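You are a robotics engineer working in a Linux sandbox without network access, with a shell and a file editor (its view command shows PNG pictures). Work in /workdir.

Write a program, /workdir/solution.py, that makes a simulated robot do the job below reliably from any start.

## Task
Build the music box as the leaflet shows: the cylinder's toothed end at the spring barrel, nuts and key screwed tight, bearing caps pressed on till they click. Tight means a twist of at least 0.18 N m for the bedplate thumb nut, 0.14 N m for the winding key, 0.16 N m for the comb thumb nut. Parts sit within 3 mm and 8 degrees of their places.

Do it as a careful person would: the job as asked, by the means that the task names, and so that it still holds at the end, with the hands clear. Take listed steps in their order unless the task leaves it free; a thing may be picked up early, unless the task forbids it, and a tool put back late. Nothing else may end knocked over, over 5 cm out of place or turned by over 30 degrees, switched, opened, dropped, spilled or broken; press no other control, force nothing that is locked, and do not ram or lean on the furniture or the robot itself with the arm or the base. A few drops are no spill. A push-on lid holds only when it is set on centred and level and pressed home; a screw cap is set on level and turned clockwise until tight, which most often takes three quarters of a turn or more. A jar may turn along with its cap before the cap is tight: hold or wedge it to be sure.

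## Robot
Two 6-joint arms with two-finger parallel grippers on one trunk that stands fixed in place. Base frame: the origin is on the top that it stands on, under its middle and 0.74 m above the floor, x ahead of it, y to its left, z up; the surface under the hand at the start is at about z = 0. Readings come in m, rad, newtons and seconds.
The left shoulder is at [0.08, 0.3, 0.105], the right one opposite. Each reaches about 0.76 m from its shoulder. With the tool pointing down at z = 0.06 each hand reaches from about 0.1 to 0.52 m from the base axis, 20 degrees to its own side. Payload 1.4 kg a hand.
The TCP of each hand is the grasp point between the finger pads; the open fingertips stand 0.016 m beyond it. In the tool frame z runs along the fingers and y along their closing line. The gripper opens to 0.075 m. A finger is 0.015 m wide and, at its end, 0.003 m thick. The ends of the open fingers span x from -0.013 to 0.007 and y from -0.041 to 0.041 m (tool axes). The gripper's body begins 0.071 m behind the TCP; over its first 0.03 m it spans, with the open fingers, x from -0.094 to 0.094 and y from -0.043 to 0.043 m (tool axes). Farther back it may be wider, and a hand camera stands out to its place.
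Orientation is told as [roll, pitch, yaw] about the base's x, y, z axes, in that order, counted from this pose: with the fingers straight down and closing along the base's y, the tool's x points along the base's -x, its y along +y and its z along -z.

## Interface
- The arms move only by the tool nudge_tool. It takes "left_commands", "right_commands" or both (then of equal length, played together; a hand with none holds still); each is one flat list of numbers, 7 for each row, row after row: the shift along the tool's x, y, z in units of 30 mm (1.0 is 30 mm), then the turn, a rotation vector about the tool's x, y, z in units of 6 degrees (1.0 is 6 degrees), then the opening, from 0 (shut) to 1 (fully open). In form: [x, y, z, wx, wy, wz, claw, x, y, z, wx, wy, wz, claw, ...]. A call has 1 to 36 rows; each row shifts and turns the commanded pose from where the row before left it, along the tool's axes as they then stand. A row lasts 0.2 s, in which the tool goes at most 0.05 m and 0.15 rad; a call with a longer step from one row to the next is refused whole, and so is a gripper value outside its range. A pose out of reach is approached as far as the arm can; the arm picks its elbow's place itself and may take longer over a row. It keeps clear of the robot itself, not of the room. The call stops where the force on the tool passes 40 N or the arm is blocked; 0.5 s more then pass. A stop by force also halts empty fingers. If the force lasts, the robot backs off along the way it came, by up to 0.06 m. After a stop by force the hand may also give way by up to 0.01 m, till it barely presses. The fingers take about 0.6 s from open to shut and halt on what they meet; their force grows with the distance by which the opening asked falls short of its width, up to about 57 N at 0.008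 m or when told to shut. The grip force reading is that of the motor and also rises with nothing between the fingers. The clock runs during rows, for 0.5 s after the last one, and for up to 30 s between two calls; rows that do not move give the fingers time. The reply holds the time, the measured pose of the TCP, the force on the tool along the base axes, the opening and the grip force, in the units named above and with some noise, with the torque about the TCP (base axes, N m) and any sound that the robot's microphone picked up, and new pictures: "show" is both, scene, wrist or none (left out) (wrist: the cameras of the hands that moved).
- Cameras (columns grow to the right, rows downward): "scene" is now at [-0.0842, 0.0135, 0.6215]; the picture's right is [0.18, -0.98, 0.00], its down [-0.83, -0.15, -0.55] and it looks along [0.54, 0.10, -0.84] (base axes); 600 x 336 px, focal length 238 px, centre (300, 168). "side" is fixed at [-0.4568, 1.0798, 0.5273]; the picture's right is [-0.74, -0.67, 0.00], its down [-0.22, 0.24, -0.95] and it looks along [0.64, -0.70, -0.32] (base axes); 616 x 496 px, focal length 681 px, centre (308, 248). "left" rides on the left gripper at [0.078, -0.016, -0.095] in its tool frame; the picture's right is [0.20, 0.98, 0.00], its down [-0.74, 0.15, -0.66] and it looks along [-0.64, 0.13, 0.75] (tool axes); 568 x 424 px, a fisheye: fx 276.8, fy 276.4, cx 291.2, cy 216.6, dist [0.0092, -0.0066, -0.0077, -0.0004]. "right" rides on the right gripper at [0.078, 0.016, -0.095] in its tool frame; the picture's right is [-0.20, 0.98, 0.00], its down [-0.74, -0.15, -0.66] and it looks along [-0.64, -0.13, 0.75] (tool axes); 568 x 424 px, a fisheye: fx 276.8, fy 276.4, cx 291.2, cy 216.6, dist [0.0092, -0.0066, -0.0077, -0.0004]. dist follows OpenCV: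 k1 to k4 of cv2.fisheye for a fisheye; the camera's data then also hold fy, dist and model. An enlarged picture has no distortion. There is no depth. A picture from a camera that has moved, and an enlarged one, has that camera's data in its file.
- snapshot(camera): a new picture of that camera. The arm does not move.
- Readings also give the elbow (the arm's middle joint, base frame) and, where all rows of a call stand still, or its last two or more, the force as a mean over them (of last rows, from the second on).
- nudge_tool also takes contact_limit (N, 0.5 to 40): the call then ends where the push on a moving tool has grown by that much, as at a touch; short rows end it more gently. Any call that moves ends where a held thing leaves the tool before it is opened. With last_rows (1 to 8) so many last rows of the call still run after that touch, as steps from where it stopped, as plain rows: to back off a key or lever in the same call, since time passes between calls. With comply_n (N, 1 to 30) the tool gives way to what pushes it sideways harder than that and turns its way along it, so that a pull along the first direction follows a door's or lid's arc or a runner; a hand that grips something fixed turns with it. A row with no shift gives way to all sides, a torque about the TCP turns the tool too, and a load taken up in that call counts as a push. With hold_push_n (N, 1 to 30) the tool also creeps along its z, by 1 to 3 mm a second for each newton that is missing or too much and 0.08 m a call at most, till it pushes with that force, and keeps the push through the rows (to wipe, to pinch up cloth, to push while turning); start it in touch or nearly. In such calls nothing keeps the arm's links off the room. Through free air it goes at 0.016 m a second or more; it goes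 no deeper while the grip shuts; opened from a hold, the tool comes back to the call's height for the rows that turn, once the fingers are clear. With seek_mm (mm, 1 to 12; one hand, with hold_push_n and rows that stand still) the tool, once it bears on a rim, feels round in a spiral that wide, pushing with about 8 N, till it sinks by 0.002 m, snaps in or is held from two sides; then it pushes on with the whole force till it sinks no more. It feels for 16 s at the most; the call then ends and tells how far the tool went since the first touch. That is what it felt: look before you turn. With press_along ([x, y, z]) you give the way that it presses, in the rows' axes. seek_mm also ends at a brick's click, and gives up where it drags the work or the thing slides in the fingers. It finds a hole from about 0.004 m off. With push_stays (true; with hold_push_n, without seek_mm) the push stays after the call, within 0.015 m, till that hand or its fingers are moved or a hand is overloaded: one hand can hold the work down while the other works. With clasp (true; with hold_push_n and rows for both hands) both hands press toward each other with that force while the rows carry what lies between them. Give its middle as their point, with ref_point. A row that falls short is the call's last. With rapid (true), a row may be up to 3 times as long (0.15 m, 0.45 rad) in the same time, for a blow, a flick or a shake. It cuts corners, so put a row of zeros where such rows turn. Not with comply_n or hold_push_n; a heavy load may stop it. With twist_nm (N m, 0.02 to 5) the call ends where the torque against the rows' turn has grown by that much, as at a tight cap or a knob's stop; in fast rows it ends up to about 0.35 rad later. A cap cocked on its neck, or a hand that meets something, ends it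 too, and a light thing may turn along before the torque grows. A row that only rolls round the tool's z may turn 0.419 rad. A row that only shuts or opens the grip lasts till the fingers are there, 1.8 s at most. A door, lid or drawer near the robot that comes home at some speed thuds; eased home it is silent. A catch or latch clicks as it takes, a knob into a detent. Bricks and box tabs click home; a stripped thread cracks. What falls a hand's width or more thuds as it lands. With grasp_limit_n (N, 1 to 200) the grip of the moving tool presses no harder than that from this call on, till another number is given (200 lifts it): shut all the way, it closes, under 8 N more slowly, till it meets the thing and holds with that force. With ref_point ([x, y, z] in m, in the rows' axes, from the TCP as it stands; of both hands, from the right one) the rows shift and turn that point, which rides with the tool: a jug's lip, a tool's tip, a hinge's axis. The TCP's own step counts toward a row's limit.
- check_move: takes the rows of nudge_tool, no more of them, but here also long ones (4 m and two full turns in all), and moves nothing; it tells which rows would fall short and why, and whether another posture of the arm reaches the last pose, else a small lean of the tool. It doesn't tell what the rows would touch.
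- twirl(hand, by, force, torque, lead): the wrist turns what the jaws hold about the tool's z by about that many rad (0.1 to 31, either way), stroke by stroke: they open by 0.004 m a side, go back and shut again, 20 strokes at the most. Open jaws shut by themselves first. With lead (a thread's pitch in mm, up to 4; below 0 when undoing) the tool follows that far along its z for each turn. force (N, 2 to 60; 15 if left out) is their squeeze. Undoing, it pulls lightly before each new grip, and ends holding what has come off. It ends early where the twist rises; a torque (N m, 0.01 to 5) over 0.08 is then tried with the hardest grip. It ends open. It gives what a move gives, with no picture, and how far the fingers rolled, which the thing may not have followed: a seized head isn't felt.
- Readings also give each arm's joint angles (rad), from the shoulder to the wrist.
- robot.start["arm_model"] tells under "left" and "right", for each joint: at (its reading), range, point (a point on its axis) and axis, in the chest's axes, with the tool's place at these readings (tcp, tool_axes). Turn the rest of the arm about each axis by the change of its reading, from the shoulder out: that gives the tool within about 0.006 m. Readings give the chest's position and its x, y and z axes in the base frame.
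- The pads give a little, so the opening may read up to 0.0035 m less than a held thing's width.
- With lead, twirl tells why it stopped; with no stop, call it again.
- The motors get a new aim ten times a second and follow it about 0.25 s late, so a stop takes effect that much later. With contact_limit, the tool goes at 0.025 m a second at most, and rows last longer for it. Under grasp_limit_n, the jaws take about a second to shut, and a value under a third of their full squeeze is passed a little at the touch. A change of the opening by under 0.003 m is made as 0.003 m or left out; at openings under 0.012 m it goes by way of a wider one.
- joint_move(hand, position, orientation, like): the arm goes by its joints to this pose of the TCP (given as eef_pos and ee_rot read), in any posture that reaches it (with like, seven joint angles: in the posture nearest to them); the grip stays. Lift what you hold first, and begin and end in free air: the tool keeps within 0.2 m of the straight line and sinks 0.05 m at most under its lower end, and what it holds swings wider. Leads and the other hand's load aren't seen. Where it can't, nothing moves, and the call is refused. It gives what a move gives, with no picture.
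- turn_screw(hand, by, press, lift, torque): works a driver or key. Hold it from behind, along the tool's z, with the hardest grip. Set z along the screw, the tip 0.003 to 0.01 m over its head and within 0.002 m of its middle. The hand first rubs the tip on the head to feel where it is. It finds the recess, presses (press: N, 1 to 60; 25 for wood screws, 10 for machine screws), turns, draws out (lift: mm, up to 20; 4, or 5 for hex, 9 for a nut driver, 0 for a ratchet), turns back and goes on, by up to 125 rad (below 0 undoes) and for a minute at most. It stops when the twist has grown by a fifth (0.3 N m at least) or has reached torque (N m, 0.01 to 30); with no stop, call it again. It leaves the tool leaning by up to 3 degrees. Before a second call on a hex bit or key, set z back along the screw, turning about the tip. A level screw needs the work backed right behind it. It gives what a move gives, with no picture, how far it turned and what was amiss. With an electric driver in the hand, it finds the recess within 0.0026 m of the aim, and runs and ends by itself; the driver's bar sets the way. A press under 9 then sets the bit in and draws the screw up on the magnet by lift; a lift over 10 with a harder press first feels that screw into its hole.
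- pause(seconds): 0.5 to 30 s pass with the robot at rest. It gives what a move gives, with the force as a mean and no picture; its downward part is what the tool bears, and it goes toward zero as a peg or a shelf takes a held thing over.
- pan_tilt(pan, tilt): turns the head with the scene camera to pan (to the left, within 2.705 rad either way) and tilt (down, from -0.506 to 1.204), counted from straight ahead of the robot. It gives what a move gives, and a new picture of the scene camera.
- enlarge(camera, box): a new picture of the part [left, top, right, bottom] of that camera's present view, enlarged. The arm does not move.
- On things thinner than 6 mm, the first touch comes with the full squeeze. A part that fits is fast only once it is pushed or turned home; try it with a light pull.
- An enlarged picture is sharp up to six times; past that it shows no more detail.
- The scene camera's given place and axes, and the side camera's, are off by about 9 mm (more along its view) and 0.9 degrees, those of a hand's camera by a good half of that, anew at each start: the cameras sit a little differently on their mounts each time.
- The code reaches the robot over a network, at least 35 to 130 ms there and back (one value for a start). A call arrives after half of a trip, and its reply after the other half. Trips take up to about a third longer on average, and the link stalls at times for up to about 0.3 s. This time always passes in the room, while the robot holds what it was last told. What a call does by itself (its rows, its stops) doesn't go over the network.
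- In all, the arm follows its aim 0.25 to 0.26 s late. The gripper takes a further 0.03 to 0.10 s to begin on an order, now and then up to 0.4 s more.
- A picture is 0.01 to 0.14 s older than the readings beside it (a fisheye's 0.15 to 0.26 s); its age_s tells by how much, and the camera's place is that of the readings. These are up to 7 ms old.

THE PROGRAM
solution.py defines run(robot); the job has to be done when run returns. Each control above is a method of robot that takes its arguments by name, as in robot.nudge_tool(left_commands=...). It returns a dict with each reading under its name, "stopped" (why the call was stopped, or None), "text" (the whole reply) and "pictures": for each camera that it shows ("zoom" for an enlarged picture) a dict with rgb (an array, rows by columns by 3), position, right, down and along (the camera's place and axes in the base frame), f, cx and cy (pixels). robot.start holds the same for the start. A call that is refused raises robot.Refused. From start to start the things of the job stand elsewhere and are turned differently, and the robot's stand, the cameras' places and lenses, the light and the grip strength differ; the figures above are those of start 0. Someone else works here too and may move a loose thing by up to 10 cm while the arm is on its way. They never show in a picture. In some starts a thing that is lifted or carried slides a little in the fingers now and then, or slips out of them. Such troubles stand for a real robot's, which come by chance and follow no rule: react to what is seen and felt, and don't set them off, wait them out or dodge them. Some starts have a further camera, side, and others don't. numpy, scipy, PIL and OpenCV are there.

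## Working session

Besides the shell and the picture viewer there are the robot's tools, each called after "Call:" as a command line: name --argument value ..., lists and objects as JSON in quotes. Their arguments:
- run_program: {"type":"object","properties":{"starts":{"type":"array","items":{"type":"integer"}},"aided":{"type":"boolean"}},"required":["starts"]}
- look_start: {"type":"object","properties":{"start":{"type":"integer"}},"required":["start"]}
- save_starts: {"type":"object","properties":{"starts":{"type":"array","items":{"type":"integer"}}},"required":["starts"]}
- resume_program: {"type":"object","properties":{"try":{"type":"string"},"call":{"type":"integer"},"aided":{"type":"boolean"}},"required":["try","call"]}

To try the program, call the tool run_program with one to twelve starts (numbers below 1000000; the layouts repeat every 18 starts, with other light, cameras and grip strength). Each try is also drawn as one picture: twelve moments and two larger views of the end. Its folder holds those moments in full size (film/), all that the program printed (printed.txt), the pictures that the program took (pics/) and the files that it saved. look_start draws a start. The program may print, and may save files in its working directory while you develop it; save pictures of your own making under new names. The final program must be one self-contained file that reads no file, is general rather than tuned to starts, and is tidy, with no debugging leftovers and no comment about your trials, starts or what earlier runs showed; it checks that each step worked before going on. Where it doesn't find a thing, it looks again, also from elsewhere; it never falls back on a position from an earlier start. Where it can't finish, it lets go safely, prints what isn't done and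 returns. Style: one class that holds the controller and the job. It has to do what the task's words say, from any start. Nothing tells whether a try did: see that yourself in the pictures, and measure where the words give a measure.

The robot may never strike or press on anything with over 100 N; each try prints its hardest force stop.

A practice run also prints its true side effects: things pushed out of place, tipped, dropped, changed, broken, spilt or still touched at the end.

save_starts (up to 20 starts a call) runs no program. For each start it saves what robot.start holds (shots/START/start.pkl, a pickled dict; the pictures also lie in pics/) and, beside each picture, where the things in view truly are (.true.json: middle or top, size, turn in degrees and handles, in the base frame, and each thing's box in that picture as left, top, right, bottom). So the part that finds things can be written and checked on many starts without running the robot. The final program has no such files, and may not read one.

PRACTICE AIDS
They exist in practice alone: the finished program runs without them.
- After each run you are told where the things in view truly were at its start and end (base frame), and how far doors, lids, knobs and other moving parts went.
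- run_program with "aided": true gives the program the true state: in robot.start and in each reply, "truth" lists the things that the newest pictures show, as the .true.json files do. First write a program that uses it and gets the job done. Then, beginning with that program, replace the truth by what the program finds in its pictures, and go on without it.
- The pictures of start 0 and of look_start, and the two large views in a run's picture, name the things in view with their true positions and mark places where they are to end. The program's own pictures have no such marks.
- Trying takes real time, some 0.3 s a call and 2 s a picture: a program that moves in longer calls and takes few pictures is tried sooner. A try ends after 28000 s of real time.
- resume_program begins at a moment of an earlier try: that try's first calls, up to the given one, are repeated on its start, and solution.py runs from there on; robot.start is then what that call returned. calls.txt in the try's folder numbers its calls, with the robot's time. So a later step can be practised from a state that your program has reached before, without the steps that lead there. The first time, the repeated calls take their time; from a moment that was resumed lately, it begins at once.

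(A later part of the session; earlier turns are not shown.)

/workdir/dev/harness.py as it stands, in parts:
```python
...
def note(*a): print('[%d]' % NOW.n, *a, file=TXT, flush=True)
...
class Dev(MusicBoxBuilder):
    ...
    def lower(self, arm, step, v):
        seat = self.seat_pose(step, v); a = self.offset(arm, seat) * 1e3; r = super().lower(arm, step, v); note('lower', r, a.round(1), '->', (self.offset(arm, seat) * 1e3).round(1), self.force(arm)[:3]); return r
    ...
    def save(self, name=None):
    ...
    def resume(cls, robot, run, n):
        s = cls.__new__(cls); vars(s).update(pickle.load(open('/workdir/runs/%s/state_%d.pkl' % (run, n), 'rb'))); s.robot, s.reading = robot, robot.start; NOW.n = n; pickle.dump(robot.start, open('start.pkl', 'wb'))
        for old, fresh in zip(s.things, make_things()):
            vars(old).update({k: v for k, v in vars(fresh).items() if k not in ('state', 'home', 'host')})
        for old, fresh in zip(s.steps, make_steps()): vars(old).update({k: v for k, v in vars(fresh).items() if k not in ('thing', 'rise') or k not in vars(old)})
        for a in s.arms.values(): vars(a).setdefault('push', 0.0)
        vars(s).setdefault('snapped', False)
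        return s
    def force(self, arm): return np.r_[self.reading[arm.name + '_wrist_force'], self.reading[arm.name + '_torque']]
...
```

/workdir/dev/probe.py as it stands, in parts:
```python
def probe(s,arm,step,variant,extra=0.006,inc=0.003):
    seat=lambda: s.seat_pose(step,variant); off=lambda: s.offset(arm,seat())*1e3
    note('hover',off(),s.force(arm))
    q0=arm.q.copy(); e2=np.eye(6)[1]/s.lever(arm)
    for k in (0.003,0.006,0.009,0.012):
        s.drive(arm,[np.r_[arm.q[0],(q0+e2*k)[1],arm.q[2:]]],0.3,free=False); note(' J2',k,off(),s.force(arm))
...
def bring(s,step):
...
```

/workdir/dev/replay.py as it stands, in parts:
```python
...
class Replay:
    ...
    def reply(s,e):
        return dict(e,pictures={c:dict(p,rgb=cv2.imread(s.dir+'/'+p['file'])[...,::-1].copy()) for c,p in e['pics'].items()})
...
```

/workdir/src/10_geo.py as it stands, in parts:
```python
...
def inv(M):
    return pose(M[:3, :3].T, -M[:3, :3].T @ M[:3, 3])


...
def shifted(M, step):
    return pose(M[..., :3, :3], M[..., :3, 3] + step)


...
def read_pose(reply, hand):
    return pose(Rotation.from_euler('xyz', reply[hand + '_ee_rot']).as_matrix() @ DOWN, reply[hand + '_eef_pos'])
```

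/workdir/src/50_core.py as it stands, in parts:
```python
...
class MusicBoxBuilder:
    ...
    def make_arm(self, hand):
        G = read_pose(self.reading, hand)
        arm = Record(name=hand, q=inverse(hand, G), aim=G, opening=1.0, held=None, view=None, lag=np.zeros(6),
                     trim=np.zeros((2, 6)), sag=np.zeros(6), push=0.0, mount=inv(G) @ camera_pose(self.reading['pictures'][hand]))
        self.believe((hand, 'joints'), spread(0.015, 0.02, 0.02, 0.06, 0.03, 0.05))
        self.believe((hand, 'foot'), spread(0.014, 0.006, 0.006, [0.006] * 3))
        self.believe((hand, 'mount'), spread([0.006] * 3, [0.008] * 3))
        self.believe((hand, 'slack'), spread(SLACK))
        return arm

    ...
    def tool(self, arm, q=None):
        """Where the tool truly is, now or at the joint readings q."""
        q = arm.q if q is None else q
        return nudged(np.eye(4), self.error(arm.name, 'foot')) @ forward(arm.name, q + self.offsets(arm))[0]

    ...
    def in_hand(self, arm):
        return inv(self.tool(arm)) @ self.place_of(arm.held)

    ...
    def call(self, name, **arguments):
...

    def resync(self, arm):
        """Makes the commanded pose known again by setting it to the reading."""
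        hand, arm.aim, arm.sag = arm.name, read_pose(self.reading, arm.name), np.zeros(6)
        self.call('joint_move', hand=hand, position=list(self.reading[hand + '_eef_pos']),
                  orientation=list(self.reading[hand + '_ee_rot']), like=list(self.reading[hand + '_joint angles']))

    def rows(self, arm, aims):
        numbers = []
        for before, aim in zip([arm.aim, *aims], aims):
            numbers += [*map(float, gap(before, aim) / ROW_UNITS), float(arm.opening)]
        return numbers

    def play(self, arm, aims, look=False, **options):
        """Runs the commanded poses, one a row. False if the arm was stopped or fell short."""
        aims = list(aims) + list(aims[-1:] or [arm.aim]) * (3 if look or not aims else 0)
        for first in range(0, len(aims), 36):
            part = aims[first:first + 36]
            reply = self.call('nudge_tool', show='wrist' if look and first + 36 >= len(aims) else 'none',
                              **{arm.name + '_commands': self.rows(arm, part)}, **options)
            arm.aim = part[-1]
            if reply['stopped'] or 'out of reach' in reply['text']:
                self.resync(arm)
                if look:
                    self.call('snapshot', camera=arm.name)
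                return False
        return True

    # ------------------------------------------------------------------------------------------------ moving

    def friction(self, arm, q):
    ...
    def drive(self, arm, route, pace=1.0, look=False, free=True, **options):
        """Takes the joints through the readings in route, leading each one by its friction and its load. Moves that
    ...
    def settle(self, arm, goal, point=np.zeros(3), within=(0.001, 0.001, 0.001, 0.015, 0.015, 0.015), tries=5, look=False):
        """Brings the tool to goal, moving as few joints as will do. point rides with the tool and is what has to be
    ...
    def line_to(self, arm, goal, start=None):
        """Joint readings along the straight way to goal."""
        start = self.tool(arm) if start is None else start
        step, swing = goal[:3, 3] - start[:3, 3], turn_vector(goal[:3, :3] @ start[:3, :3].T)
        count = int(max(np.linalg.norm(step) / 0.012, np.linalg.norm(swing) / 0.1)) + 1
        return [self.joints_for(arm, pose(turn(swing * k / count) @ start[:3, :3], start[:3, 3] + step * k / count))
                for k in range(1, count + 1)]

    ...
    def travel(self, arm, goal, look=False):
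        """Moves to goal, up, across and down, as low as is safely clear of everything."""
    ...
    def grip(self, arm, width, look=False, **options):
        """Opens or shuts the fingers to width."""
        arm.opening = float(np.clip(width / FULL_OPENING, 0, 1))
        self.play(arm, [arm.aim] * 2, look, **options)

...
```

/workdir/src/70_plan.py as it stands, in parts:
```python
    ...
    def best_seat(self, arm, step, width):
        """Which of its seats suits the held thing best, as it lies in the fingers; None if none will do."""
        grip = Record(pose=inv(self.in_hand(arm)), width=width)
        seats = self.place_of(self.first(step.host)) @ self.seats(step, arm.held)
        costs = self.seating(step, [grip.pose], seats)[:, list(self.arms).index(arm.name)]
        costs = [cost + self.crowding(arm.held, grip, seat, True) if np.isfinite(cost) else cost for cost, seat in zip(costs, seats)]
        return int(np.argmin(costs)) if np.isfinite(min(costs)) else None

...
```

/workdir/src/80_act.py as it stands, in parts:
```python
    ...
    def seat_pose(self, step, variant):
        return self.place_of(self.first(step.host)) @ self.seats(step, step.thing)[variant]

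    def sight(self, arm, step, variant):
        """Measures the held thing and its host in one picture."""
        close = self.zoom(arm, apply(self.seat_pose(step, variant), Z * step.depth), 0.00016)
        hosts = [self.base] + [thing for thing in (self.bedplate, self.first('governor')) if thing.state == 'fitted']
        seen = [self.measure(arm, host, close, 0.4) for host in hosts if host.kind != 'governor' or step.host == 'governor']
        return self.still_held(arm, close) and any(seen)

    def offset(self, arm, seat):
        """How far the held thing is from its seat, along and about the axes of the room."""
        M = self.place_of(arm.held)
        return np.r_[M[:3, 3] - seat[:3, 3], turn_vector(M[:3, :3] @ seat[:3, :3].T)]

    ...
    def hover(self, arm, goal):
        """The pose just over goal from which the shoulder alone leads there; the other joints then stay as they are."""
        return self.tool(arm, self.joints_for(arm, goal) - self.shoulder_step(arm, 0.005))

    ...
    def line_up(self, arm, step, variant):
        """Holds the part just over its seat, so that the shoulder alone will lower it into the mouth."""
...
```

```bash
cd /workdir && cat src/80_act.py src/90_job.py dev/harness.py dev/probe.py dev/x_e.py dev/x_a.py dev/build.py
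```

```text
    # ------------------------------------------------------------------------------------------------ handling

    def middle(self, thing):
        return apply(self.place_of(thing), thing.model.middle)

    def blur(self, arm, thing):
        """How far a thing may be from where the hand's camera expects it."""
        H = self.expect(arm, thing)[1][:3]
        return np.sqrt(np.trace(H @ self.doubt @ H.T))

    def study(self, arm, thing):
        """Measures a thing in the picture that was just taken, and enlarged."""
        close = self.zoom(arm, self.middle(thing), max(0.00014, thing.model.radius / 260))
        if self.measure(arm, thing, close):
            return True
        self.put(thing, self.place_of(thing), 0.007, 0.1, level=(0.003, 0.01))
        return self.measure(arm, thing, close, 0.6)

    def clear_way(self, arm):
        for other in self.arms.values():
            if other is not arm:
                self.park(other)

    def take(self, thing, carry):
        """Picks a thing up. False if the plan has to be made again."""
        arm, grip = carry.arm, carry.grip
        self.clear_way(arm)
        arm.opening = min(1.0, (grip.width + CLEAR) / FULL_OPENING)
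        planned = self.place_of(thing)
        for back in (75, 32)[int(self.blur(arm, thing) < 0.005):]:
            if not self.travel(arm, self.place_of(thing) @ carry.like @ grip.pose @ at(z=-back), look=True):
                return self.failed(arm, planned @ carry.like @ grip.pose)
            if not self.study(arm, thing):
                thing.state = 'lost'
                return False
        goal = self.place_of(thing) @ carry.like @ grip.pose
        if joint_room(self.joints_for(arm, goal)) < 0:
            return self.failed(arm, goal)
        self.settle(arm, goal @ at(z=-28), within=(0.003, 0.003, 0.005, 0.04, 0.04, 0.04), tries=2)
        hover = self.hover(arm, goal)
        self.drive(arm, self.line_to(arm, hover), 0.5)
        self.settle(arm, hover, 0.013 * Z, (0.0012, 0.0012, 0.002, 0.02, 0.02, 0.03), tries=3)
        self.dip(arm, (self.tool(arm) - goal)[2, 3])
        before = self.tool(arm)
        self.grip(arm, 0)
        if abs(self.width(arm) + 0.0015 - grip.width) > 0.004:
            self.let_go(arm, grip.width)
            return self.failed(arm, goal)
        self.hold(arm, thing, inv(before) @ self.place_of(thing), carry.like @ grip.pose)
        self.drive(arm, self.line_to(arm, shifted(self.tool(arm), 0.02 * Z)), 0.4, look=True, free=False)
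        return self.still_held(arm)

    def failed(self, arm, G):
        """Remembers a pose of the tool that did not work, so that later plans avoid it."""
        self.failures.append((arm, G))
        return False

    def hold(self, arm, thing, in_hand, grip):
        """Notes that the fingers have centred and squared a thing between them."""
        miss = gap(np.eye(4), in_hand @ grip) * [1, 0, 1, 0, 1, 0]
        thing.host, thing.state, arm.held, arm.grasp = arm, 'held', thing, grip
        thing.home = inv(self.mount(arm)) @ nudged(np.eye(4), miss) @ inv(grip)
        self.error(thing.name)[:] = 0
        self.loosen(arm, 1.0)

    def loosen(self, arm, factor):
        """Allows for the held thing to lie differently in the fingers."""
        thing, frame = arm.held, adjoint(arm.grasp @ at(z=10))
        thing.home = nudged(thing.home, self.error(thing.name))
        self.believe(thing.name, frame @ spread(0.0015 * factor, 0.0004, 0.0015 * factor, 0.015, 0.025 * factor, 0.015) @ frame.T)

    def still_held(self, arm, close=None):
        """Measures the held thing in the fingers; gives it up for lost if it is not there."""
        thing = arm.held
        if self.width(arm) > 0.005:
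            close = close or self.zoom(arm, self.middle(thing), max(0.00012, thing.model.radius / 260))
            for factor in (2, 5, None):
                if self.measure(arm, thing, close):
                    return True
                if factor:
                    self.loosen(arm, factor)
        self.put(thing, self.place_of(thing), 0.03, 0.3)
        thing.state, arm.held = 'lost', None
        return False

    def let_go(self, arm, width, back=0.03):
        """Opens the fingers and draws them off."""
        arm.held = None
        self.grip(arm, width + CLEAR)
        self.drive(arm, self.line_to(arm, self.tool(arm) @ at(z=-back / MM)), 0.5, look=True, free=False)

    def seat_pose(self, step, variant):
        return self.place_of(self.first(step.host)) @ self.seats(step, step.thing)[variant]

    def sight(self, arm, step, variant):
        """Measures the held thing and its host in one picture."""
        close = self.zoom(arm, apply(self.seat_pose(step, variant), Z * step.depth), 0.00016)
        hosts = [self.base] + [thing for thing in (self.bedplate, self.first('governor')) if thing.state == 'fitted']
        seen = [self.measure(arm, host, close, 0.4) for host in hosts if host.kind != 'governor' or step.host == 'governor']
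        return self.still_held(arm, close) and any(seen)

    def offset(self, arm, seat):
        """How far the held thing is from its seat, along and about the axes of the room."""
        M = self.place_of(arm.held)
        return np.r_[M[:3, 3] - seat[:3, 3], turn_vector(M[:3, :3] @ seat[:3, :3].T)]

    def shoulder_step(self, arm, depth):
        """The turn of the shoulder that sinks the TCP by depth."""
        G, points, _ = forward(arm.name, arm.q)
        return np.eye(6)[1] * depth / ((G[:3, 3] - points[1]) @ heading(arm.q[0]))

    def hover(self, arm, goal):
        """The pose just over goal from which the shoulder alone leads there; the other joints then stay as they are."""
        return self.tool(arm, self.joints_for(arm, goal) - self.shoulder_step(arm, 0.005))

    def dip(self, arm, depth):
        self.drive(arm, [arm.q + self.shoulder_step(arm, depth)], 0.3, free=False)

    def line_up(self, arm, step, variant):
        """Holds the part just over its seat, so that the shoulder alone will lower it into the mouth."""
        size = arm.held.model.radius
        within = np.r_[0.0005, 0.0005, 0.0012, [min(0.02, 0.002 / size)] * 2, 0.0007 / size]
        if len(arm.held.likes) > 8 and arm.held.kind != 'cylinder' or step.free:
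            within[5] = 0.05
        for attempt in range(5):
            if not self.sight(arm, step, variant):
                return False
            inside = self.in_hand(arm)
            goal = self.hover(arm, shifted(self.seat_pose(step, variant), Z * (step.depth - 0.001)) @ inv(inside))
            before = arm.q
            self.settle(arm, goal, inside[:3, 3], within)
            if attempt and np.abs(arm.q - before).max() < 0.008:
                return True
            self.play(arm, [], look=True)
        return True

    def lower(self, arm, step, variant):
        """Lets the lined-up part down. True if it went as far as it should by itself."""
        seat = self.seat_pose(step, variant)
        self.dip(arm, 0.005 + min(step.depth - step.stop, 0.007))
        if self.offset(arm, seat)[2] > max(step.depth - 0.0045, step.stop + 0.0025):
            return False
        if step.click:
            return True
        goal = shifted(seat, self.offset(arm, seat)[:3] * [0.5, 0.5, 0] + Z * (step.stop - 0.002))
        self.drive(arm, self.line_to(arm, goal @ inv(self.in_hand(arm))), 0.25, free=False)
        return self.bear(arm, arm.held.weight + 3, seat) < step.stop + 0.0025

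    def bear(self, arm, force, seat):
        """Presses the held part down with about force, and gives its height over the seat."""
        arm.push = force
        self.drive(arm, [arm.q], 0.15, free=False)
        return self.offset(arm, seat)[2]

    def press(self, arm, seat):
        """Presses a cap harder and harder until it clicks."""
        for force in (6, 10, 14, 18, 22, 26, 30, 35):
            if self.snapped:
                break
            self.bear(arm, force, seat)
        return self.snapped

    def insert(self, step, carry):
        """Takes the held part to its seat and leaves it there. True if it is seen to sit right."""
        arm, thing, variant = carry.arm, step.thing, self.best_seat(carry.arm, step, carry.grip.width)
        if variant is None or not self.travel(arm, shifted(self.seat_pose(step, variant), Z * (step.depth + 0.01))
                                              @ inv(self.in_hand(arm)), look=True):
            return False
        for attempt in range(4):
            if not self.line_up(arm, step, variant):
                return False
            seat = self.seat_pose(step, variant)
            self.snapped = False
            down = self.lower(arm, step, variant) and (not step.click or self.press(arm, seat))
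            if arm.push:
                self.bear(arm, thing.weight if down else 0, seat)
            arm.push = 0
            if down:
                break
            self.drive(arm, self.line_to(arm, shifted(seat, Z * (step.depth + 0.008)) @ inv(self.in_hand(arm))), 0.3, True, False)
        else:
            return False
        host = self.first(step.host)
        self.put(thing, shifted(self.seats(step, thing)[variant], Z * step.stop), 0.001, 0.03, host, (0.0015, 0.02))
        self.let_go(arm, carry.grip.width)
        return self.sits(arm, step)

    def sits(self, arm, step, rise=None):
        """Whether the part shows on its seat, or the given height over it, in the picture that was just taken."""
        thing = step.thing
        close = self.zoom(arm, self.middle(thing), max(0.00016, thing.model.radius / 260))
        for host in (self.base, self.bedplate):
            if host is not thing:
                self.measure(arm, host, close, 0.4)
        if not self.measure(arm, thing, close, 0.4):
            return False
        M = inv(self.place_of(thing.host)) @ self.place_of(thing)
        step.rise = M[2, 3] - step.seat[2, 3]
        swing = np.linalg.norm(M[:3, :3] - self.seats(step, thing)[:, :3, :3], axis=(1, 2)).min() / np.sqrt(2)
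        askew = np.linalg.norm(M[:2, 2]) if len(self.seats(step, thing)) > 8 and thing.kind != 'cylinder' else swing
        return np.linalg.norm((M - step.seat)[:2, 3]) < 0.0025 and step.rise < step.stop + 0.002 and askew < 0.14

    def set_down(self, carry):
        """Puts the held thing on the table."""
        arm, thing = carry.arm, carry.arm.held
        self.travel(arm, shifted(carry.goal, 0.014 * Z) @ inv(self.in_hand(arm)), look=True)
        if not self.still_held(arm):
            return
        self.settle(arm, shifted(carry.goal, 0.008 * Z) @ inv(self.in_hand(arm)), within=(0.004, 0.004, 0.003, 0.02, 0.02, 0.06))
        goal = shifted(carry.goal, self.offset(arm, carry.goal)[:3] * [1, 1, 0])
        self.drive(arm, self.line_to(arm, shifted(goal, -0.003 * Z) @ inv(self.in_hand(arm))), 0.2, free=False)
        if thing.weight:
            self.bear(arm, thing.weight, goal)
        arm.push = 0
        self.put(thing, goal, 0.003, 0.08)
        self.let_go(arm, carry.grip.width)
        if not self.study(arm, thing):
            thing.state = 'lost'

    # ------------------------------------------------------------------------------------------------ screwing

    def turning_pose(self, thing, yaw):
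        """The tool on a nut or key, leaning so that the wrist is over the thread."""
        return tool_pose(apply(self.place_of(thing), thing.grips[0].point), yaw, TURNING_LEAN) @ at(z=-13)

    def arc(self, arm, thing):
        """The longest run of yaws, clockwise, through which a hand can turn a thing."""
        toward = np.arctan2(*(self.middle(thing) - arm_foot(arm.name))[1::-1])
        options, world = toward + np.arange(2.0, -2.01, -0.1), self.world([thing])
        poses = np.array([self.turning_pose(thing, yaw) for yaw in options])
        good = np.minimum(*[comfort(arm.name, self.joints_for(arm, shifted(poses, z * Z))) for z in (0, 0.02)]) > 0.06
        good[good] = [self.room(arm, G, world, thing.grips[0].width + 0.01) > 0.002 for G in poses[good]]
        runs = [list(run) for fine, run in itertools.groupby(range(len(good)), good.__getitem__) if fine]
        return options[max(runs, key=len, default=[])]

    def roll(self, arm, thing, yaws, pace, lift=0.0, **options):
        """Takes the tool round a thing through the yaws, first rising by lift."""
        poses = [shifted(self.turning_pose(thing, yaw), lift * Z) for yaw in yaws]
        if lift:
            self.drive(arm, self.line_to(arm, poses[0]), 0.7, free=False)
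        route = self.joints_for(arm, np.array(poses))
        return self.drive(arm, route, pace, free=False, **options, **({'rapid': True} if pace > 1 else {}))

    def yaw_of(self, arm, near):
        G = self.tool(arm)
        return near + np.angle(complex(G[1, 1], -G[0, 1]) * np.exp(-1j * near))

    def twist(self, arm):
        return self.reading[arm.name + '_torque'][2]

    def stroke_start(self, thing, arc):
        """The yaw at which to grip next: the arc's first, or the first one in line with the wings of the key."""
        if thing.kind != 'key':
            return arc[0]
        wings = np.arctan2(*self.place_of(thing)[1::-1, 0])
        return arc[0] + 0.15 - (arc[0] + 0.15 - wings) % np.pi

    def screw(self, step):
        """Turns a nut or the key home, stroke by stroke. True once it has borne well over its torque on its seat."""
        thing, width = step.thing, step.thing.grips[0].width
        arm, arc = max([(arm, self.arc(arm, thing)) for arm in self.arms.values()], key=lambda pair: len(pair[1]))
        self.clear_way(arm)
        arm.opening, lift, yaw = (width + 0.014) / FULL_OPENING, 0.02 * (thing.kind == 'key'), None
        for stroke in range(int(70 / max(1.0, 0.1 * len(arc)))):
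            look, start = lift or stroke % 3 == 0 or step.rise < 0.0015, self.stroke_start(thing, arc)
            if yaw is None:
                self.travel(arm, shifted(self.turning_pose(thing, start), 0.02 * Z), look=True)
            else:
                self.roll(arm, thing, np.linspace(yaw, start, 30), 3, lift, look=look)
            if look:
                self.put(thing, nudged(thing.home, self.error(thing.name)), 0.0004, 0.15, thing.host, (0.002, 0.01))
                if not self.sits(arm, step):
                    return False
                start = self.stroke_start(thing, arc)
            if lift or yaw is None:
                self.settle(arm, shifted(self.turning_pose(thing, start), 0.02 * Z), within=(0.003, 0.003, 0.005, 0.05, 0.05, 0.1))
                self.drive(arm, self.line_to(arm, self.turning_pose(thing, start)), 0.7)
            self.settle(arm, self.turning_pose(thing, start), within=(0.003, 0.003, 0.002, 0.04, 0.04, 0.2), tries=3)
            self.grip(arm, 0)
            start, near = self.yaw_of(arm, start), step.rise < 0.0012
            end = start - np.pi if lift and start - np.pi > arc[-1] else arc[-1]
            free = self.roll(arm, thing, np.linspace(start, end, 30)[1:], 0.8 if near else 3, twist_nm=0.25)
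            tight = near and not free and self.tighten(arm, thing, self.yaw_of(arm, arc.mean()), arc[-1], step.torque + 0.2)
            yaw = self.yaw_of(arm, arc.mean())
            sunk = (start - yaw) / (2 * np.pi) * PITCH
            step.rise, thing.home = step.rise - sunk, nudged(thing.home, self.error(thing.name)) @ at(0, 0, -sunk / MM, yaw - start)
            self.error(thing.name)[:] = 0
            if tight:
                self.let_go(arm, width - 0.002)
                return self.sits(arm, step) and step.rise < 0.0012
            self.grip(arm, width + 0.014)
        return False

    def tighten(self, arm, thing, start, end, torque):
        """Turns on in small steps until the wrist has felt torque twice running."""
        felt = []
        for yaw in np.arange(start, end - 0.1, -0.06)[1:14]:
            self.roll(arm, thing, [yaw], 0.6)
            felt.append(self.twist(arm))
            if min(felt[-2:]) > torque and len(felt) > 1:
                self.roll(arm, thing, [self.yaw_of(arm, yaw) + 0.01], 0.6)
                return True
        return False
    # ------------------------------------------------------------------------------------------------ the job

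    def do(self, step):
        """Carries out one step of the leaflet. False if it could not be done."""
        for attempt in range(10):
            step.thing, carries = self.choose(step)
            if not self.take(step.thing, carries[0]):
                continue
            if not carries[0].last:
                self.set_down(carries[0])
            else:
                return self.insert(step, carries[0]) and (not step.torque or self.screw(step))
        return False


# ======== dev harness ========
import pickle, sys, time, json
np.set_printoptions(precision=2, suppress=True, linewidth=200)
LOG = []; TXT = open('trace.txt', 'w'); NOW = Record(n=0, tag='', t0=time.time(), truth={})
def note(*a): print('[%d]' % NOW.n, *a, file=TXT, flush=True)
USUAL = ('clock', 'left_', 'right_', 'left joints', 'right joints', 'chest', 'head pan', 'truth')
def nm(t): return '%s#%d' % t.name if t else 'fingers'
class Dev(MusicBoxBuilder):
    def __init__(self, robot):
        pickle.dump(robot.start, open('start.pkl', 'wb')); super().__init__(robot)
    def call(self, name, **kw):
        t = time.time(); r = super().call(name, **kw); NOW.n += 1
        e = {a: b for a, b in r.items() if a not in ('pictures',)}
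        e.update(name=name, tag=NOW.tag, kw={a: b for a, b in kw.items() if 'commands' not in a}, n=NOW.n, pics={}, real=time.time() - t,
                 rows=max([len(b) // 7 for a, b in kw.items() if 'commands' in a] + [0]))
        for c, p in r.get('pictures', {}).items():
            e['pics'][c] = {a: b for a, b in p.items() if a != 'rgb'}; e['pics'][c]['file'] = 'p%04d_%s.png' % (NOW.n, c)
            cv2.imwrite(e['pics'][c]['file'], p['rgb'][..., ::-1])
        if r.get('pictures'): self.snap(e)
        e['tool'] = {h: self.tool(a) for h, a in self.arms.items()}; e['aim'] = {h: a.aim for h, a in self.arms.items()}
        if r.get('truth'): NOW.truth = r['truth']
        if name not in ('enlarge', 'snapshot'):
            for l in r['text'].split('\n'):
                if l.strip() and not l.startswith(USUAL) and 'picture' not in l: note('TEXT', l[:300])
        LOG.append(e); return r
    def snap(self, e):
        e['cam'] = {eye.name: self.camera(eye) for eye in (self.head, *self.arms.values())}
        e['mount'] = {h: self.mount(a) for h, a in self.arms.items()}
        e['things'] = {t.name: (t.state, self.place_of(t)) for t in self.things if t.state != 'lost'}
    def search_fit(self, *a):
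        self._fit = super().search_fit(*a); return self._fit
    def learn(self, eye, thing, fit, noise):
        seen = self.expect(eye, thing)[0]; super().learn(eye, thing, fit, noise); self._fit = fit
        LOG[-1].setdefault('fits', []).append((eye.name, thing.name if thing else None, fit.pose, fit.share)); self.snap(LOG[-1])
        d = gap(seen, fit.pose); R = (self.camera(eye) @ seen)[:3, :3]
        note('  see', eye.name[0], nm(thing), '%.2f n%d s%.1f' % (fit.share, fit.count, getattr(fit, 'surprise', 0)), (np.r_[R @ d[:3], R @ d[3:]] * 1e3).round(1))
    def measure(self, eye, thing, *a, **k):
        ok = super().measure(eye, thing, *a, **k)
        if not ok: note('  MISS', eye.name, nm(thing), 'share %.2f n %d' % (self._fit.share, self._fit.count))
        return ok
    def settle(self, arm, goal, *a, **k):
        n = NOW.n; r = super().settle(arm, goal, *a, **k); G = self.tool(arm)
        note('  settle %d calls %.1f' % (NOW.n - n, r), ((G[:3, 3] - goal[:3, 3]) * 1e3).round(1)); return r
    def choose(self, step):
        t = time.time(); thing, carries = super().choose(step)
        note('plan', nm(thing), '%.1fs' % (time.time() - t), *['%s lean %.0f -> %s;' % (c.arm.name, np.degrees(np.arccos(np.clip(-(c.goal @ c.grip.pose)[2, 2], -1, 1))), c.goal[:3, 3]) for c in carries]); return thing, carries
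    def lower(self, arm, step, v):
        seat = self.seat_pose(step, v); a = self.offset(arm, seat) * 1e3; r = super().lower(arm, step, v); note('lower', r, a.round(1), '->', (self.offset(arm, seat) * 1e3).round(1), self.force(arm)[:3]); return r
    def bear(self, arm, f, seat):
        r = super().bear(arm, f, seat); note('  bear %.0f: %.1f' % (f, r * 1e3), self.force(arm)[:3]); return r
    def sits(self, arm, step, *a):
        r = super().sits(arm, step, *a); th = step.thing; M = inv(self.place_of(th.host)) @ self.place_of(th); note('sits', r, ((M - step.seat)[:3, 3] * 1e3).round(2), (M[:2, 2] * 1e3).round(0)); return r
    def roll(self, arm, *a, **k):
        r = super().roll(arm, *a, **k)
        if arm.opening == 0: note('  roll', r, 'tz %.2f' % self.twist(arm))
        return r
    def take(self, thing, c):
        r = super().take(thing, c); note('took', r, self.width(c.arm), self.force(c.arm)[:3]); return r
    def save(self, name=None):
        pickle.dump(LOG, open('log.pkl', 'wb'))
        if name:
            note('CHECKPOINT', name, 'clock', self.reading['clock'], 'real %.0f' % (time.time() - NOW.t0))
            d = {k: v for k, v in vars(self).items() if k not in ('robot', '_fit', 'reading')}
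            keep = [(e, e.view) for e in (self.head, *self.arms.values())]
            for e, _ in keep: e.view = None
            pickle.dump(d, open('state_%d.pkl' % NOW.n, 'wb'))
            for e, v in keep: e.view = v
    @classmethod
    def resume(cls, robot, run, n):
        s = cls.__new__(cls); vars(s).update(pickle.load(open('/workdir/runs/%s/state_%d.pkl' % (run, n), 'rb'))); s.robot, s.reading = robot, robot.start; NOW.n = n; pickle.dump(robot.start, open('start.pkl', 'wb'))
        for old, fresh in zip(s.things, make_things()):
            vars(old).update({k: v for k, v in vars(fresh).items() if k not in ('state', 'home', 'host')})
        for old, fresh in zip(s.steps, make_steps()): vars(old).update({k: v for k, v in vars(fresh).items() if k not in ('thing', 'rise') or k not in vars(old)})
        for a in s.arms.values(): vars(a).setdefault('push', 0.0)
        vars(s).setdefault('snapped', False)
        return s
    def force(self, arm): return np.r_[self.reading[arm.name + '_wrist_force'], self.reading[arm.name + '_torque']]
def truth_pose(t, thing):
    R = turn(Z * np.radians(t['yaw'])) @ thing.rests[0][:3, :3]
    P = thing.model.points; return pose(R, np.array(t['centre']) - R @ ((P.min(0) + P.max(0)) / 2))
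NAMES = {'spring barrel': 'barrel', 'pinned cylinder': 'cylinder', 'steel comb': 'comb', 'governor fan': 'fan', 'bedplate thumb nut': 'bedplate nut', 'winding key': 'key', 'bearing cap': 'cap', 'comb thumb nut': 'comb nut'}
def use_truth(s, truth, sig=0.002):
    for t in truth:
        th = next(x for x in s.things if x.kind == NAMES.get(t['name'], t['name']) and x.state == 'lost'); s.put(th, truth_pose(t, th), sig, 0.02)
def probe(s,arm,step,variant,extra=0.006,inc=0.003):
    seat=lambda: s.seat_pose(step,variant); off=lambda: s.offset(arm,seat())*1e3
    note('hover',off(),s.force(arm))
    q0=arm.q.copy(); e2=np.eye(6)[1]/s.lever(arm)
    for k in (0.003,0.006,0.009,0.012):
        s.drive(arm,[np.r_[arm.q[0],(q0+e2*k)[1],arm.q[2:]]],0.3,free=False); note(' J2',k,off(),s.force(arm))
def descend(s,arm,step,variant,to,inc=0.003):
    seat=s.seat_pose(step,variant); off=lambda: s.offset(arm,seat)*1e3; z=off()[2]*MM; lat=off()*MM*[1,1,0,0,0,0]
    while z>to:
        z-=inc; s.drive(arm,[s.joints_for(arm,shifted(seat,lat[:3]+Z*z)@inv(s.in_hand(arm)))],0.3,free=False); note(' down %.1f'%(z*1e3),off(),s.force(arm))

def bring(s,step):
    for _ in range(4):
        thing,carries=s.choose(step); step.thing=thing; c=carries[0]; arm=c.arm
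        ok=s.take(thing,c); note('took',ok,s.width(arm),s.force(arm))
        if ok and c.last: break
        if ok: s.set_down(c)
    v=c.variant
    s.travel(arm,shifted(s.seat_pose(step,v),Z*(step.depth+0.012))@inv(s.in_hand(arm)),look=True)
    note('lined',s.line_up(arm,step,v)); s.cur=(arm,v); s.save('lined'); return arm,v
def tyaw(s,arm): return np.arctan2(*(-s.tool(arm)[1::-1,0]))
def creep(s,arm,th,yaw,end,inc,most,word):
    while yaw>end:
        yaw-=inc; q=s.joints_for(arm,s.turning_pose(th,yaw)); rate=(q-s.joints_for(arm,s.turning_pose(th,yaw+0.02)))/0.02
        s.drive(arm,[q],0.6,free=False); tau=(STIFFNESS*(q-arm.q))@rate
        note(' yaw %.2f lag %.0f tau %.2f tz %.2f'%(yaw,(tyaw(s,arm)-yaw)*1e3,tau,s.force(arm)[5]),[t['yaw'] for t in NOW.truth if word in t['name'] and t['centre'][2]>0.03])
        if tau>most or 'crack' in s.reading['text']: return True
def run(robot):
    s = Dev.resume(robot,'024_start13',346)
    try:
        s.arms['right'].trim*=0.3
        step=s.steps[7]; arm,v=bring(s,step); seat=s.seat_pose(step,v)
        for off in ((0,0.002,0),(0.0025,0,0),(-0.002,-0.002,0)):
            inside=s.in_hand(arm); s.settle(arm,s.hover(arm,shifted(seat,Z*(step.depth-0.001)+off)@inv(inside)),inside[:3,3],(0.0006,0.0006,0.0015,0.03,0.03,0.1))
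            s.lower(arm,step,v); t=s.reading['clock']
            tr=lambda:[t['centre'] for t in NOW.truth if 'comb th' in t['name'] and t['centre'][2]>0.03]
            note(tr())
            s.call('nudge_tool',right_commands=[0,0,0,0,0,0,0]*2,hold_push_n=4,seek_mm=4,press_along=[float(x) for x in -s.tool(arm)[2,:3]])
            note('seek %.1fs'%(s.reading['clock']-t),s.offset(arm,seat)*1e3,s.force(arm),tr())
            s.resync(arm); note('resync',s.offset(arm,seat)*1e3,s.force(arm),tr())
            s.drive(arm,s.line_to(arm,shifted(seat,Z*(step.depth+0.008))@inv(s.in_hand(arm))),0.3,True,False); s.sight(arm,step,v)
    finally: s.save()
def run(robot):
    s = Dev(robot)
    try:
        for arm in s.arms.values(): s.resync(arm)
        old=pickle.load(open('/workdir/runs/012_start13/state_206.pkl','rb'))
        s.table_map=old['table_map']; B=pickle.load(open('/workdir/runs/012_start13/log.pkl','rb'))[-2]
        B=[e for e in pickle.load(open('/workdir/runs/012_start13/log.pkl','rb')) if 'things' in e][-1]['things']['base'][1]
        s.put(s.base,at(*(B[:2,3]/MM),6,np.arctan2(B[1,0],B[0,0])),0.01,0.02,level=(0.003,0.003))
        use_truth(s,json.load(open('/workdir/shots/13/pics/000_scene.true.json'))['things'])
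        for h in ('right','left'):
            s.park(s.arms['left' if h=='right' else 'right']); s.calibrate(s.arms[h])
            note('errors',*[s.error(h,k)*1e3 for k in ('joints','foot','mount')])
        s.save('calibrated')
        step=s.steps[0]; thing,carries=s.choose(step); step.thing=thing; c=carries[0]; arm=c.arm
        note('F',s.force(arm)); ok=s.take(thing,c); note('took',ok,s.width(arm),s.force(arm),s.place_of(thing)[2]*1e3,s.place_of(s.base)[:3,3]*1e3)
        s.save('took')
    finally: s.save()
import sys,glob
s=''.join(open(f).read().rstrip('\n')+('\n\n\n' if f[-12:] and int(f.split('/')[-1][:2])<50 else '\n\n') for f in sorted(glob.glob('/workdir/src/[0-9]*.py')))
if len(sys.argv)>1:
    if 'def run(' in s: s=s[:s.index('def run(')]
    s+=''.join(open('/workdir/dev/%s.py'%n).read()+'\n' for n in ('harness','probe',sys.argv[1]))
open('/workdir/solution.py','w').write(s.rstrip('\n')+'\n'); compile(s,'s','exec')
```

```bash
cd /workdir && python3 - <<'E'
import re
p='src/50_core.py'; s=open(p).read()
old=s[s.index("    def resync(self, arm):"):s.index("    def rows(self, arm, aims):")]
new='''    def resync(self, arm):
        """Makes the commanded pose known again by setting it to the reading. If that is refused, the next move goes
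        by the reading, and it is tried again after that."""
        hand, arm.aim, arm.sag, arm.synced = arm.name, read_pose(self.reading, arm.name), np.zeros(6), True
        try:
            self.call('joint_move', hand=hand, position=list(self.reading[hand + '_eef_pos']),
                      orientation=list(self.reading[hand + '_ee_rot']), like=list(self.reading[hand + '_joint angles']))
        except self.robot.Refused:
            arm.synced = False

'''
s=s.replace(old,new)
s=s.replace("""            if reply['stopped'] or 'out of reach' in reply['text']:
                self.resync(arm)
                if look:
                    self.call('snapshot', camera=arm.name)
                return False
        return True
""","""            if reply['stopped'] or 'out of reach' in reply['text']:
                self.resync(arm)
                if look:
                    self.call('snapshot', camera=arm.name)
                return False
        if not arm.synced:
            self.resync(arm)
        return True
""")
s=s.replace("opening=1.0, held=None, view=None, lag=np.zeros(6),","opening=1.0, held=None, view=None, lag=np.zeros(6), synced=False,")
open(p,'w').write(s)
p='dev/harness.py'; s=open(p).read()
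s=s.replace("vars(a).setdefault('push', 0.0)","vars(a).setdefault('push', 0.0); vars(a).setdefault('synced', True)")
open(p,'w').write(s)
p='dev/probe.py'; s=open(p).read()
s=s.replace("""    v=c.variant
    s.travel(arm,shifted(s.seat_pose(step,v),Z*(step.depth+0.012))@inv(s.in_hand(arm)),look=True)
    note('lined',s.line_up(arm,step,v)); s.cur=(arm,v); s.save('lined'); return arm,v""","""    v=s.best_seat(arm,step,c.grip.width); assert v is not None
    assert s.travel(arm,shifted(s.seat_pose(step,v),Z*(step.depth+0.01))@inv(s.in_hand(arm)),look=True)
    assert s.line_up(arm,step,v); s.cur=(arm,v,c); s.save('lined'); return arm,v""")
open(p,'w').write(s)
E
cat > dev/x_e.py <<'E'
def run(robot):
    s = Dev.resume(robot,'024_start13',346)
    try:
        s.arms['right'].trim*=0.3
        step=s.steps[7]; arm,v=bring(s,step); seat=s.seat_pose(step,v)
        for off in ((0,0.002,0),(0.0025,0,0),(-0.002,-0.002,0)):
            inside=s.in_hand(arm); s.settle(arm,s.hover(arm,shifted(seat,Z*(step.depth-0.001)+off)@inv(inside)),inside[:3,3],(0.0006,0.0006,0.0015,0.03,0.03,0.1))
            assert np.linalg.norm(s.offset(arm,seat)[:2])<0.006
            s.lower(arm,step,v); t=s.reading['clock']
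            tr=lambda:[t['centre'] for t in NOW.truth if 'comb th' in t['name'] and t['centre'][2]>0.03]
            note(tr())
            s.call('nudge_tool',**{arm.name+'_commands':[0,0,0,0,0,0,0]*2},hold_push_n=4,seek_mm=4,press_along=[float(x) for x in -s.tool(arm)[2,:3]])
            note('seek %.1fs'%(s.reading['clock']-t),s.offset(arm,seat)*1e3,s.force(arm),tr())
            s.resync(arm); note('resync',s.offset(arm,seat)*1e3,s.force(arm),tr())
            s.drive(arm,s.line_to(arm,shifted(seat,Z*(step.depth+0.008))@inv(s.in_hand(arm))),0.3,True,False); assert s.sight(arm,step,v)
    finally: s.save()
E
python3 dev/build.py x_e
```

```text
(no output)
```

Call:
resume_program --try "024_start13" --call 346 --aided true

```text
start 13: the program ran to its end; ended at 616 s after 72 calls; force stops 0; side effects: mb comb nut1 is still touched; picture: runs/028_start13/film.png
truly, at the start (base frame, m): bedplate middle [0.47, 0.385, 0.026], turned -90.0 degrees; spring barrel middle [0.325, 0.488, 0.012], turned -151.0 degrees; pinned cylinder middle [0.495, -0.203, 0.018], turned -83.0 degrees; steel comb middle [0.388, -0.162, 0.006], turned -110.0 degrees; governor middle [0.208, -0.264, 0.024], turned 76.0 degrees; governor fan middle [0.156, 0.028, 0.007], turned -105.0 degrees; large bell middle [0.313, -0.282, 0.013], turned -112.0 degrees; middle bell middle [0.593, -0.409, 0.013], turned -107.0 degrees; small bell middle [0.228, 0.009, 0.013], turned 158.0 degrees; bedplate thumb nut middle [0.358, 0.271, 0.009], turned 93.0 degrees; bedplate thumb nut middle [0.291, 0.421, 0.009], turned -2.0 degrees; winding key middle [0.269, 0.277, 0.007], turned -102.0 degrees; bearing cap middle [0.216, 0.346, 0.008], turned -38.0 degrees; bearing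 cap middle [0.171, 0.442, 0.008], turned -92.0 degrees; comb thumb nut middle [0.411, -0.312, 0.009], turned 144.0 degrees; comb thumb nut middle [0.409, -0.422, 0.009], turned 104.0 degrees
truly, at the end (base frame, m): bedplate middle [0.375, 0.08, 0.055], turned -90.0 degrees; spring barrel middle [0.325, 0.488, 0.012], turned -151.0 degrees; pinned cylinder middle [0.389, 0.08, 0.058], turned -90.0 degrees; steel comb middle [0.349, 0.08, 0.063], turned -90.0 degrees; governor middle [0.208, -0.264, 0.024], turned 76.0 degrees; governor fan middle [0.156, 0.028, 0.007], turned -105.0 degrees; large bell middle [0.313, -0.282, 0.013], turned -112.0 degrees; middle bell middle [0.593, -0.409, 0.013], turned -107.0 degrees; small bell middle [0.228, 0.009, 0.013], turned 158.0 degrees; bedplate thumb nut middle [0.358, 0.271, 0.009], turned 93.0 degrees; bedplate thumb nut middle [0.338, 0.18, 0.043], turned -83.0 degrees; winding key middle [0.269, 0.277, 0.007], turned -102.0 degrees; bearing cap middle [0.388, 0.014, 0.076], turned -92.0 degrees; bearing cap middle [0.388, 0.146, 0.076], turned -89.0 degrees; comb thumb nut middle [0.338, 0.116, 0.089], turned -120.0 degrees; music box plinth middle [0.395, 0.08, 0.052], turned -90.0 degrees
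```

```bash
cd /workdir && cat runs/028*/trace.txt | cut -c1-260
```

```text
[346] plan comb nut#10 0.1s right lean 30 -> [0.34 0.12 0.07];
[348]   see r comb nut#10 0.84 n139 s1.2 [ -1.9  -1.5   0.3 -12.9  -6.8  -1.2]
[348]   settle 0 calls 0.9 [-1.3  2.6  1. ]
[350]   settle 1 calls 0.3 [-0.1  0.4  0.4]
[354]   see r comb nut#10 0.72 n96 s1.3 [-0.1 -0.1  1.3 -6.  26.9  0. ]
[354] took True 0.0221 [-0.4 -0.1 -4. ]
[354] took True 0.0221 [-0.4  -0.1  -4.    0.05 -0.12  0.02]
[356]   see r base#0 0.90 n202 s1.6 [0.3 1.2 0.8 6.  0.8 0.8]
[356]   see r bedplate#1 0.89 n116 s1.2 [ 0.1  0.1  0.2  2.5  0.9 -1.2]
[356]   see r comb nut#10 0.79 n96 s0.3 [-0.  -0.2  0.1 -2.2 -3.3  0. ]
[361]   settle 5 calls 1.4 [1.4 0.1 0.7]
[363]   see r base#0 0.91 n201 s1.2 [-0.6  0.7 -0.4  2.1  2.3  2.6]
[363]   see r bedplate#1 0.80 n117 s1.2 [ 0.1  0.   0.2  2.3  0.7 -1.5]
[363]   see r comb nut#10 0.78 n96 s0.3 [-0.  -0.1  0.1 -0.4 -1.2  0. ]
[368]   settle 5 calls 1.8 [-0.2 -0.5  0.2]
[370]   see r base#0 0.90 n202 s1.6 [-0.7  1.2 -0.7  1.5  2.1  3.6]
[370]   see r bedplate#1 0.67 n109 s1.0 [ 0.1  0.1  0.1  1.9  0.3 -1. ]
[370]   see r comb nut#10 0.79 n96 s0.3 [-0.  -0.   0.1  0.4 -0.9  0. ]
[375]   settle 5 calls 1.5 [1.3 0.  0.5]
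[377]   see r base#0 0.86 n202 s1.2 [-0.6  0.9  0.3  1.4  0.3  3.1]
[377]   see r bedplate#1 0.86 n110 s0.9 [-0.1  0.   0.2  1.5  0.5 -1.4]
[377]   see r comb nut#10 0.77 n95 s0.2 [-0.  -0.   0.  -1.2 -1.6  0. ]
[382]   settle 5 calls 1.3 [ 0.8 -0.  -1.5]
[384]   see r base#0 0.90 n201 s1.1 [-0.5  0.6 -0.6  0.6  1.3  2.6]
[384]   see r bedplate#1 0.84 n109 s0.8 [ 0.   0.   0.1  1.4  0.2 -1.1]
[384]   see r comb nut#10 0.79 n96 s0.2 [-0.   0.1  0.  -0.5  0.2  0. ]
[389]   settle 5 calls 1.4 [ 0.4  0.5 -0. ]
[389] CHECKPOINT lined clock 550.4 real 61
[393]   settle 4 calls 0.6 [ 0.7 -0.4  0.5]
[394] lower False [ 0.3  2.  16.7 16.1 10.8 28.8] -> [ 0.3  1.7 12.7 11.  16.3 24.8] [-0.8 -0.6  4.9]
[394] [[0.339, 0.119, 0.09]]
[395] TEXT the right tool went since the first touch: [0.0001, 0.0003, -0.0002]
[395] seek 16.9s [ -0.85   3.75  11.16  63.05 -11.98  18.65] [-1.4  -3.1   2.4   0.1  -0.05  0.05] [[0.339, 0.12, 0.09]]
[396] resync [ -0.49   4.22  11.66  65.3  -12.2   17.15] [ 0.6  -0.5   0.1  -0.02  0.01 -0.03] [[0.339, 0.12, 0.09]]
[398]   see r base#0 0.92 n200 s0.9 [-0.2  1.1  0.1  1.9  0.   2.5]
[398]   see r bedplate#1 0.86 n118 s1.0 [ 0.1  0.   0.2  0.6  1.  -0.8]
[398]   see r comb nut#10 0.77 n96 s0.7 [-0.  -0.1  0.1 -9.4  4.4 -0.1]
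[403]   settle 5 calls 2.4 [ 0.9 -0.8 -3.6]
[404] lower False [  3.9  -0.6  12.6   8.1 -20.5 -29.6] -> [  3.7  -0.3  12.1   8.  -20.5 -23.5] [-0.3 -1.8  7.6]
[404] [[0.342, 0.117, 0.09]]
[405] TEXT the right tool went since the first touch: [-0.0016, 0.0002, -0.0004]
[405] seek 16.8s [ 1.48  1.41 10.07 64.22  1.69 15.73] [-4.1  -1.3   3.3   0.07 -0.01 -0.03] [[0.34, 0.118, 0.09]]
[406] resync [ 0.13  2.78 11.33 71.24  4.82 20.29] [-0.5   1.    1.2   0.01  0.05  0.01] [[0.34, 0.118, 0.09]]
[408]   see r base#0 0.93 n202 s1.0 [-0.2  0.8 -0.   1.8  0.   3.9]
[408]   see r bedplate#1 0.92 n103 s1.0 [ 0.   0.   0.1  2.   0.4 -1.9]
[408]   see r comb nut#10 0.79 n96 s0.8 [ -0.   -0.1   0.1 -12.5   2.2   0.1]
[413]   settle 5 calls 2.3 [0.8 1.2 1.4]
[414] lower False [-1.3 -0.4 17.6 18.7 -9.5 47.8] -> [-2.4 -0.8 12.3  9.7 -2.7 49.5] [-1.4 -2.8  3.2]
[414] [[0.337, 0.116, 0.09]]
[415] TEXT the right tool went since the first touch: [0.0015, -0.0001, -0.0072]
[415] TEXT stopped in row 2 (right hand): it sank and bears again, or is held from two sides; the commanded pose is now the measured one
[415] seek 3.1s [-1.25  0.09  5.66  7.92 -2.76 49.71] [ 0.4   0.8   0.2  -0.08 -0.08 -0.02] [[0.338, 0.117, 0.083]]
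[416] resync [-0.74 -0.22  5.77  7.92 -2.79 49.71] [-0.5  -1.2  -0.2   0.01 -0.15 -0.01] [[0.338, 0.117, 0.083]]
[418]   see r base#0 0.89 n198 s0.7 [-0.4  0.8  0.1  1.3 -0.3  2.5]
[418]   see r bedplate#1 0.91 n103 s0.7 [-0.  -0.   0.1  1.5  0.2 -0.8]
[418]   see r comb nut#10 0.77 n95 s1.0 [-0.  -0.2  0.2 -9.   1.8  0.1]
```

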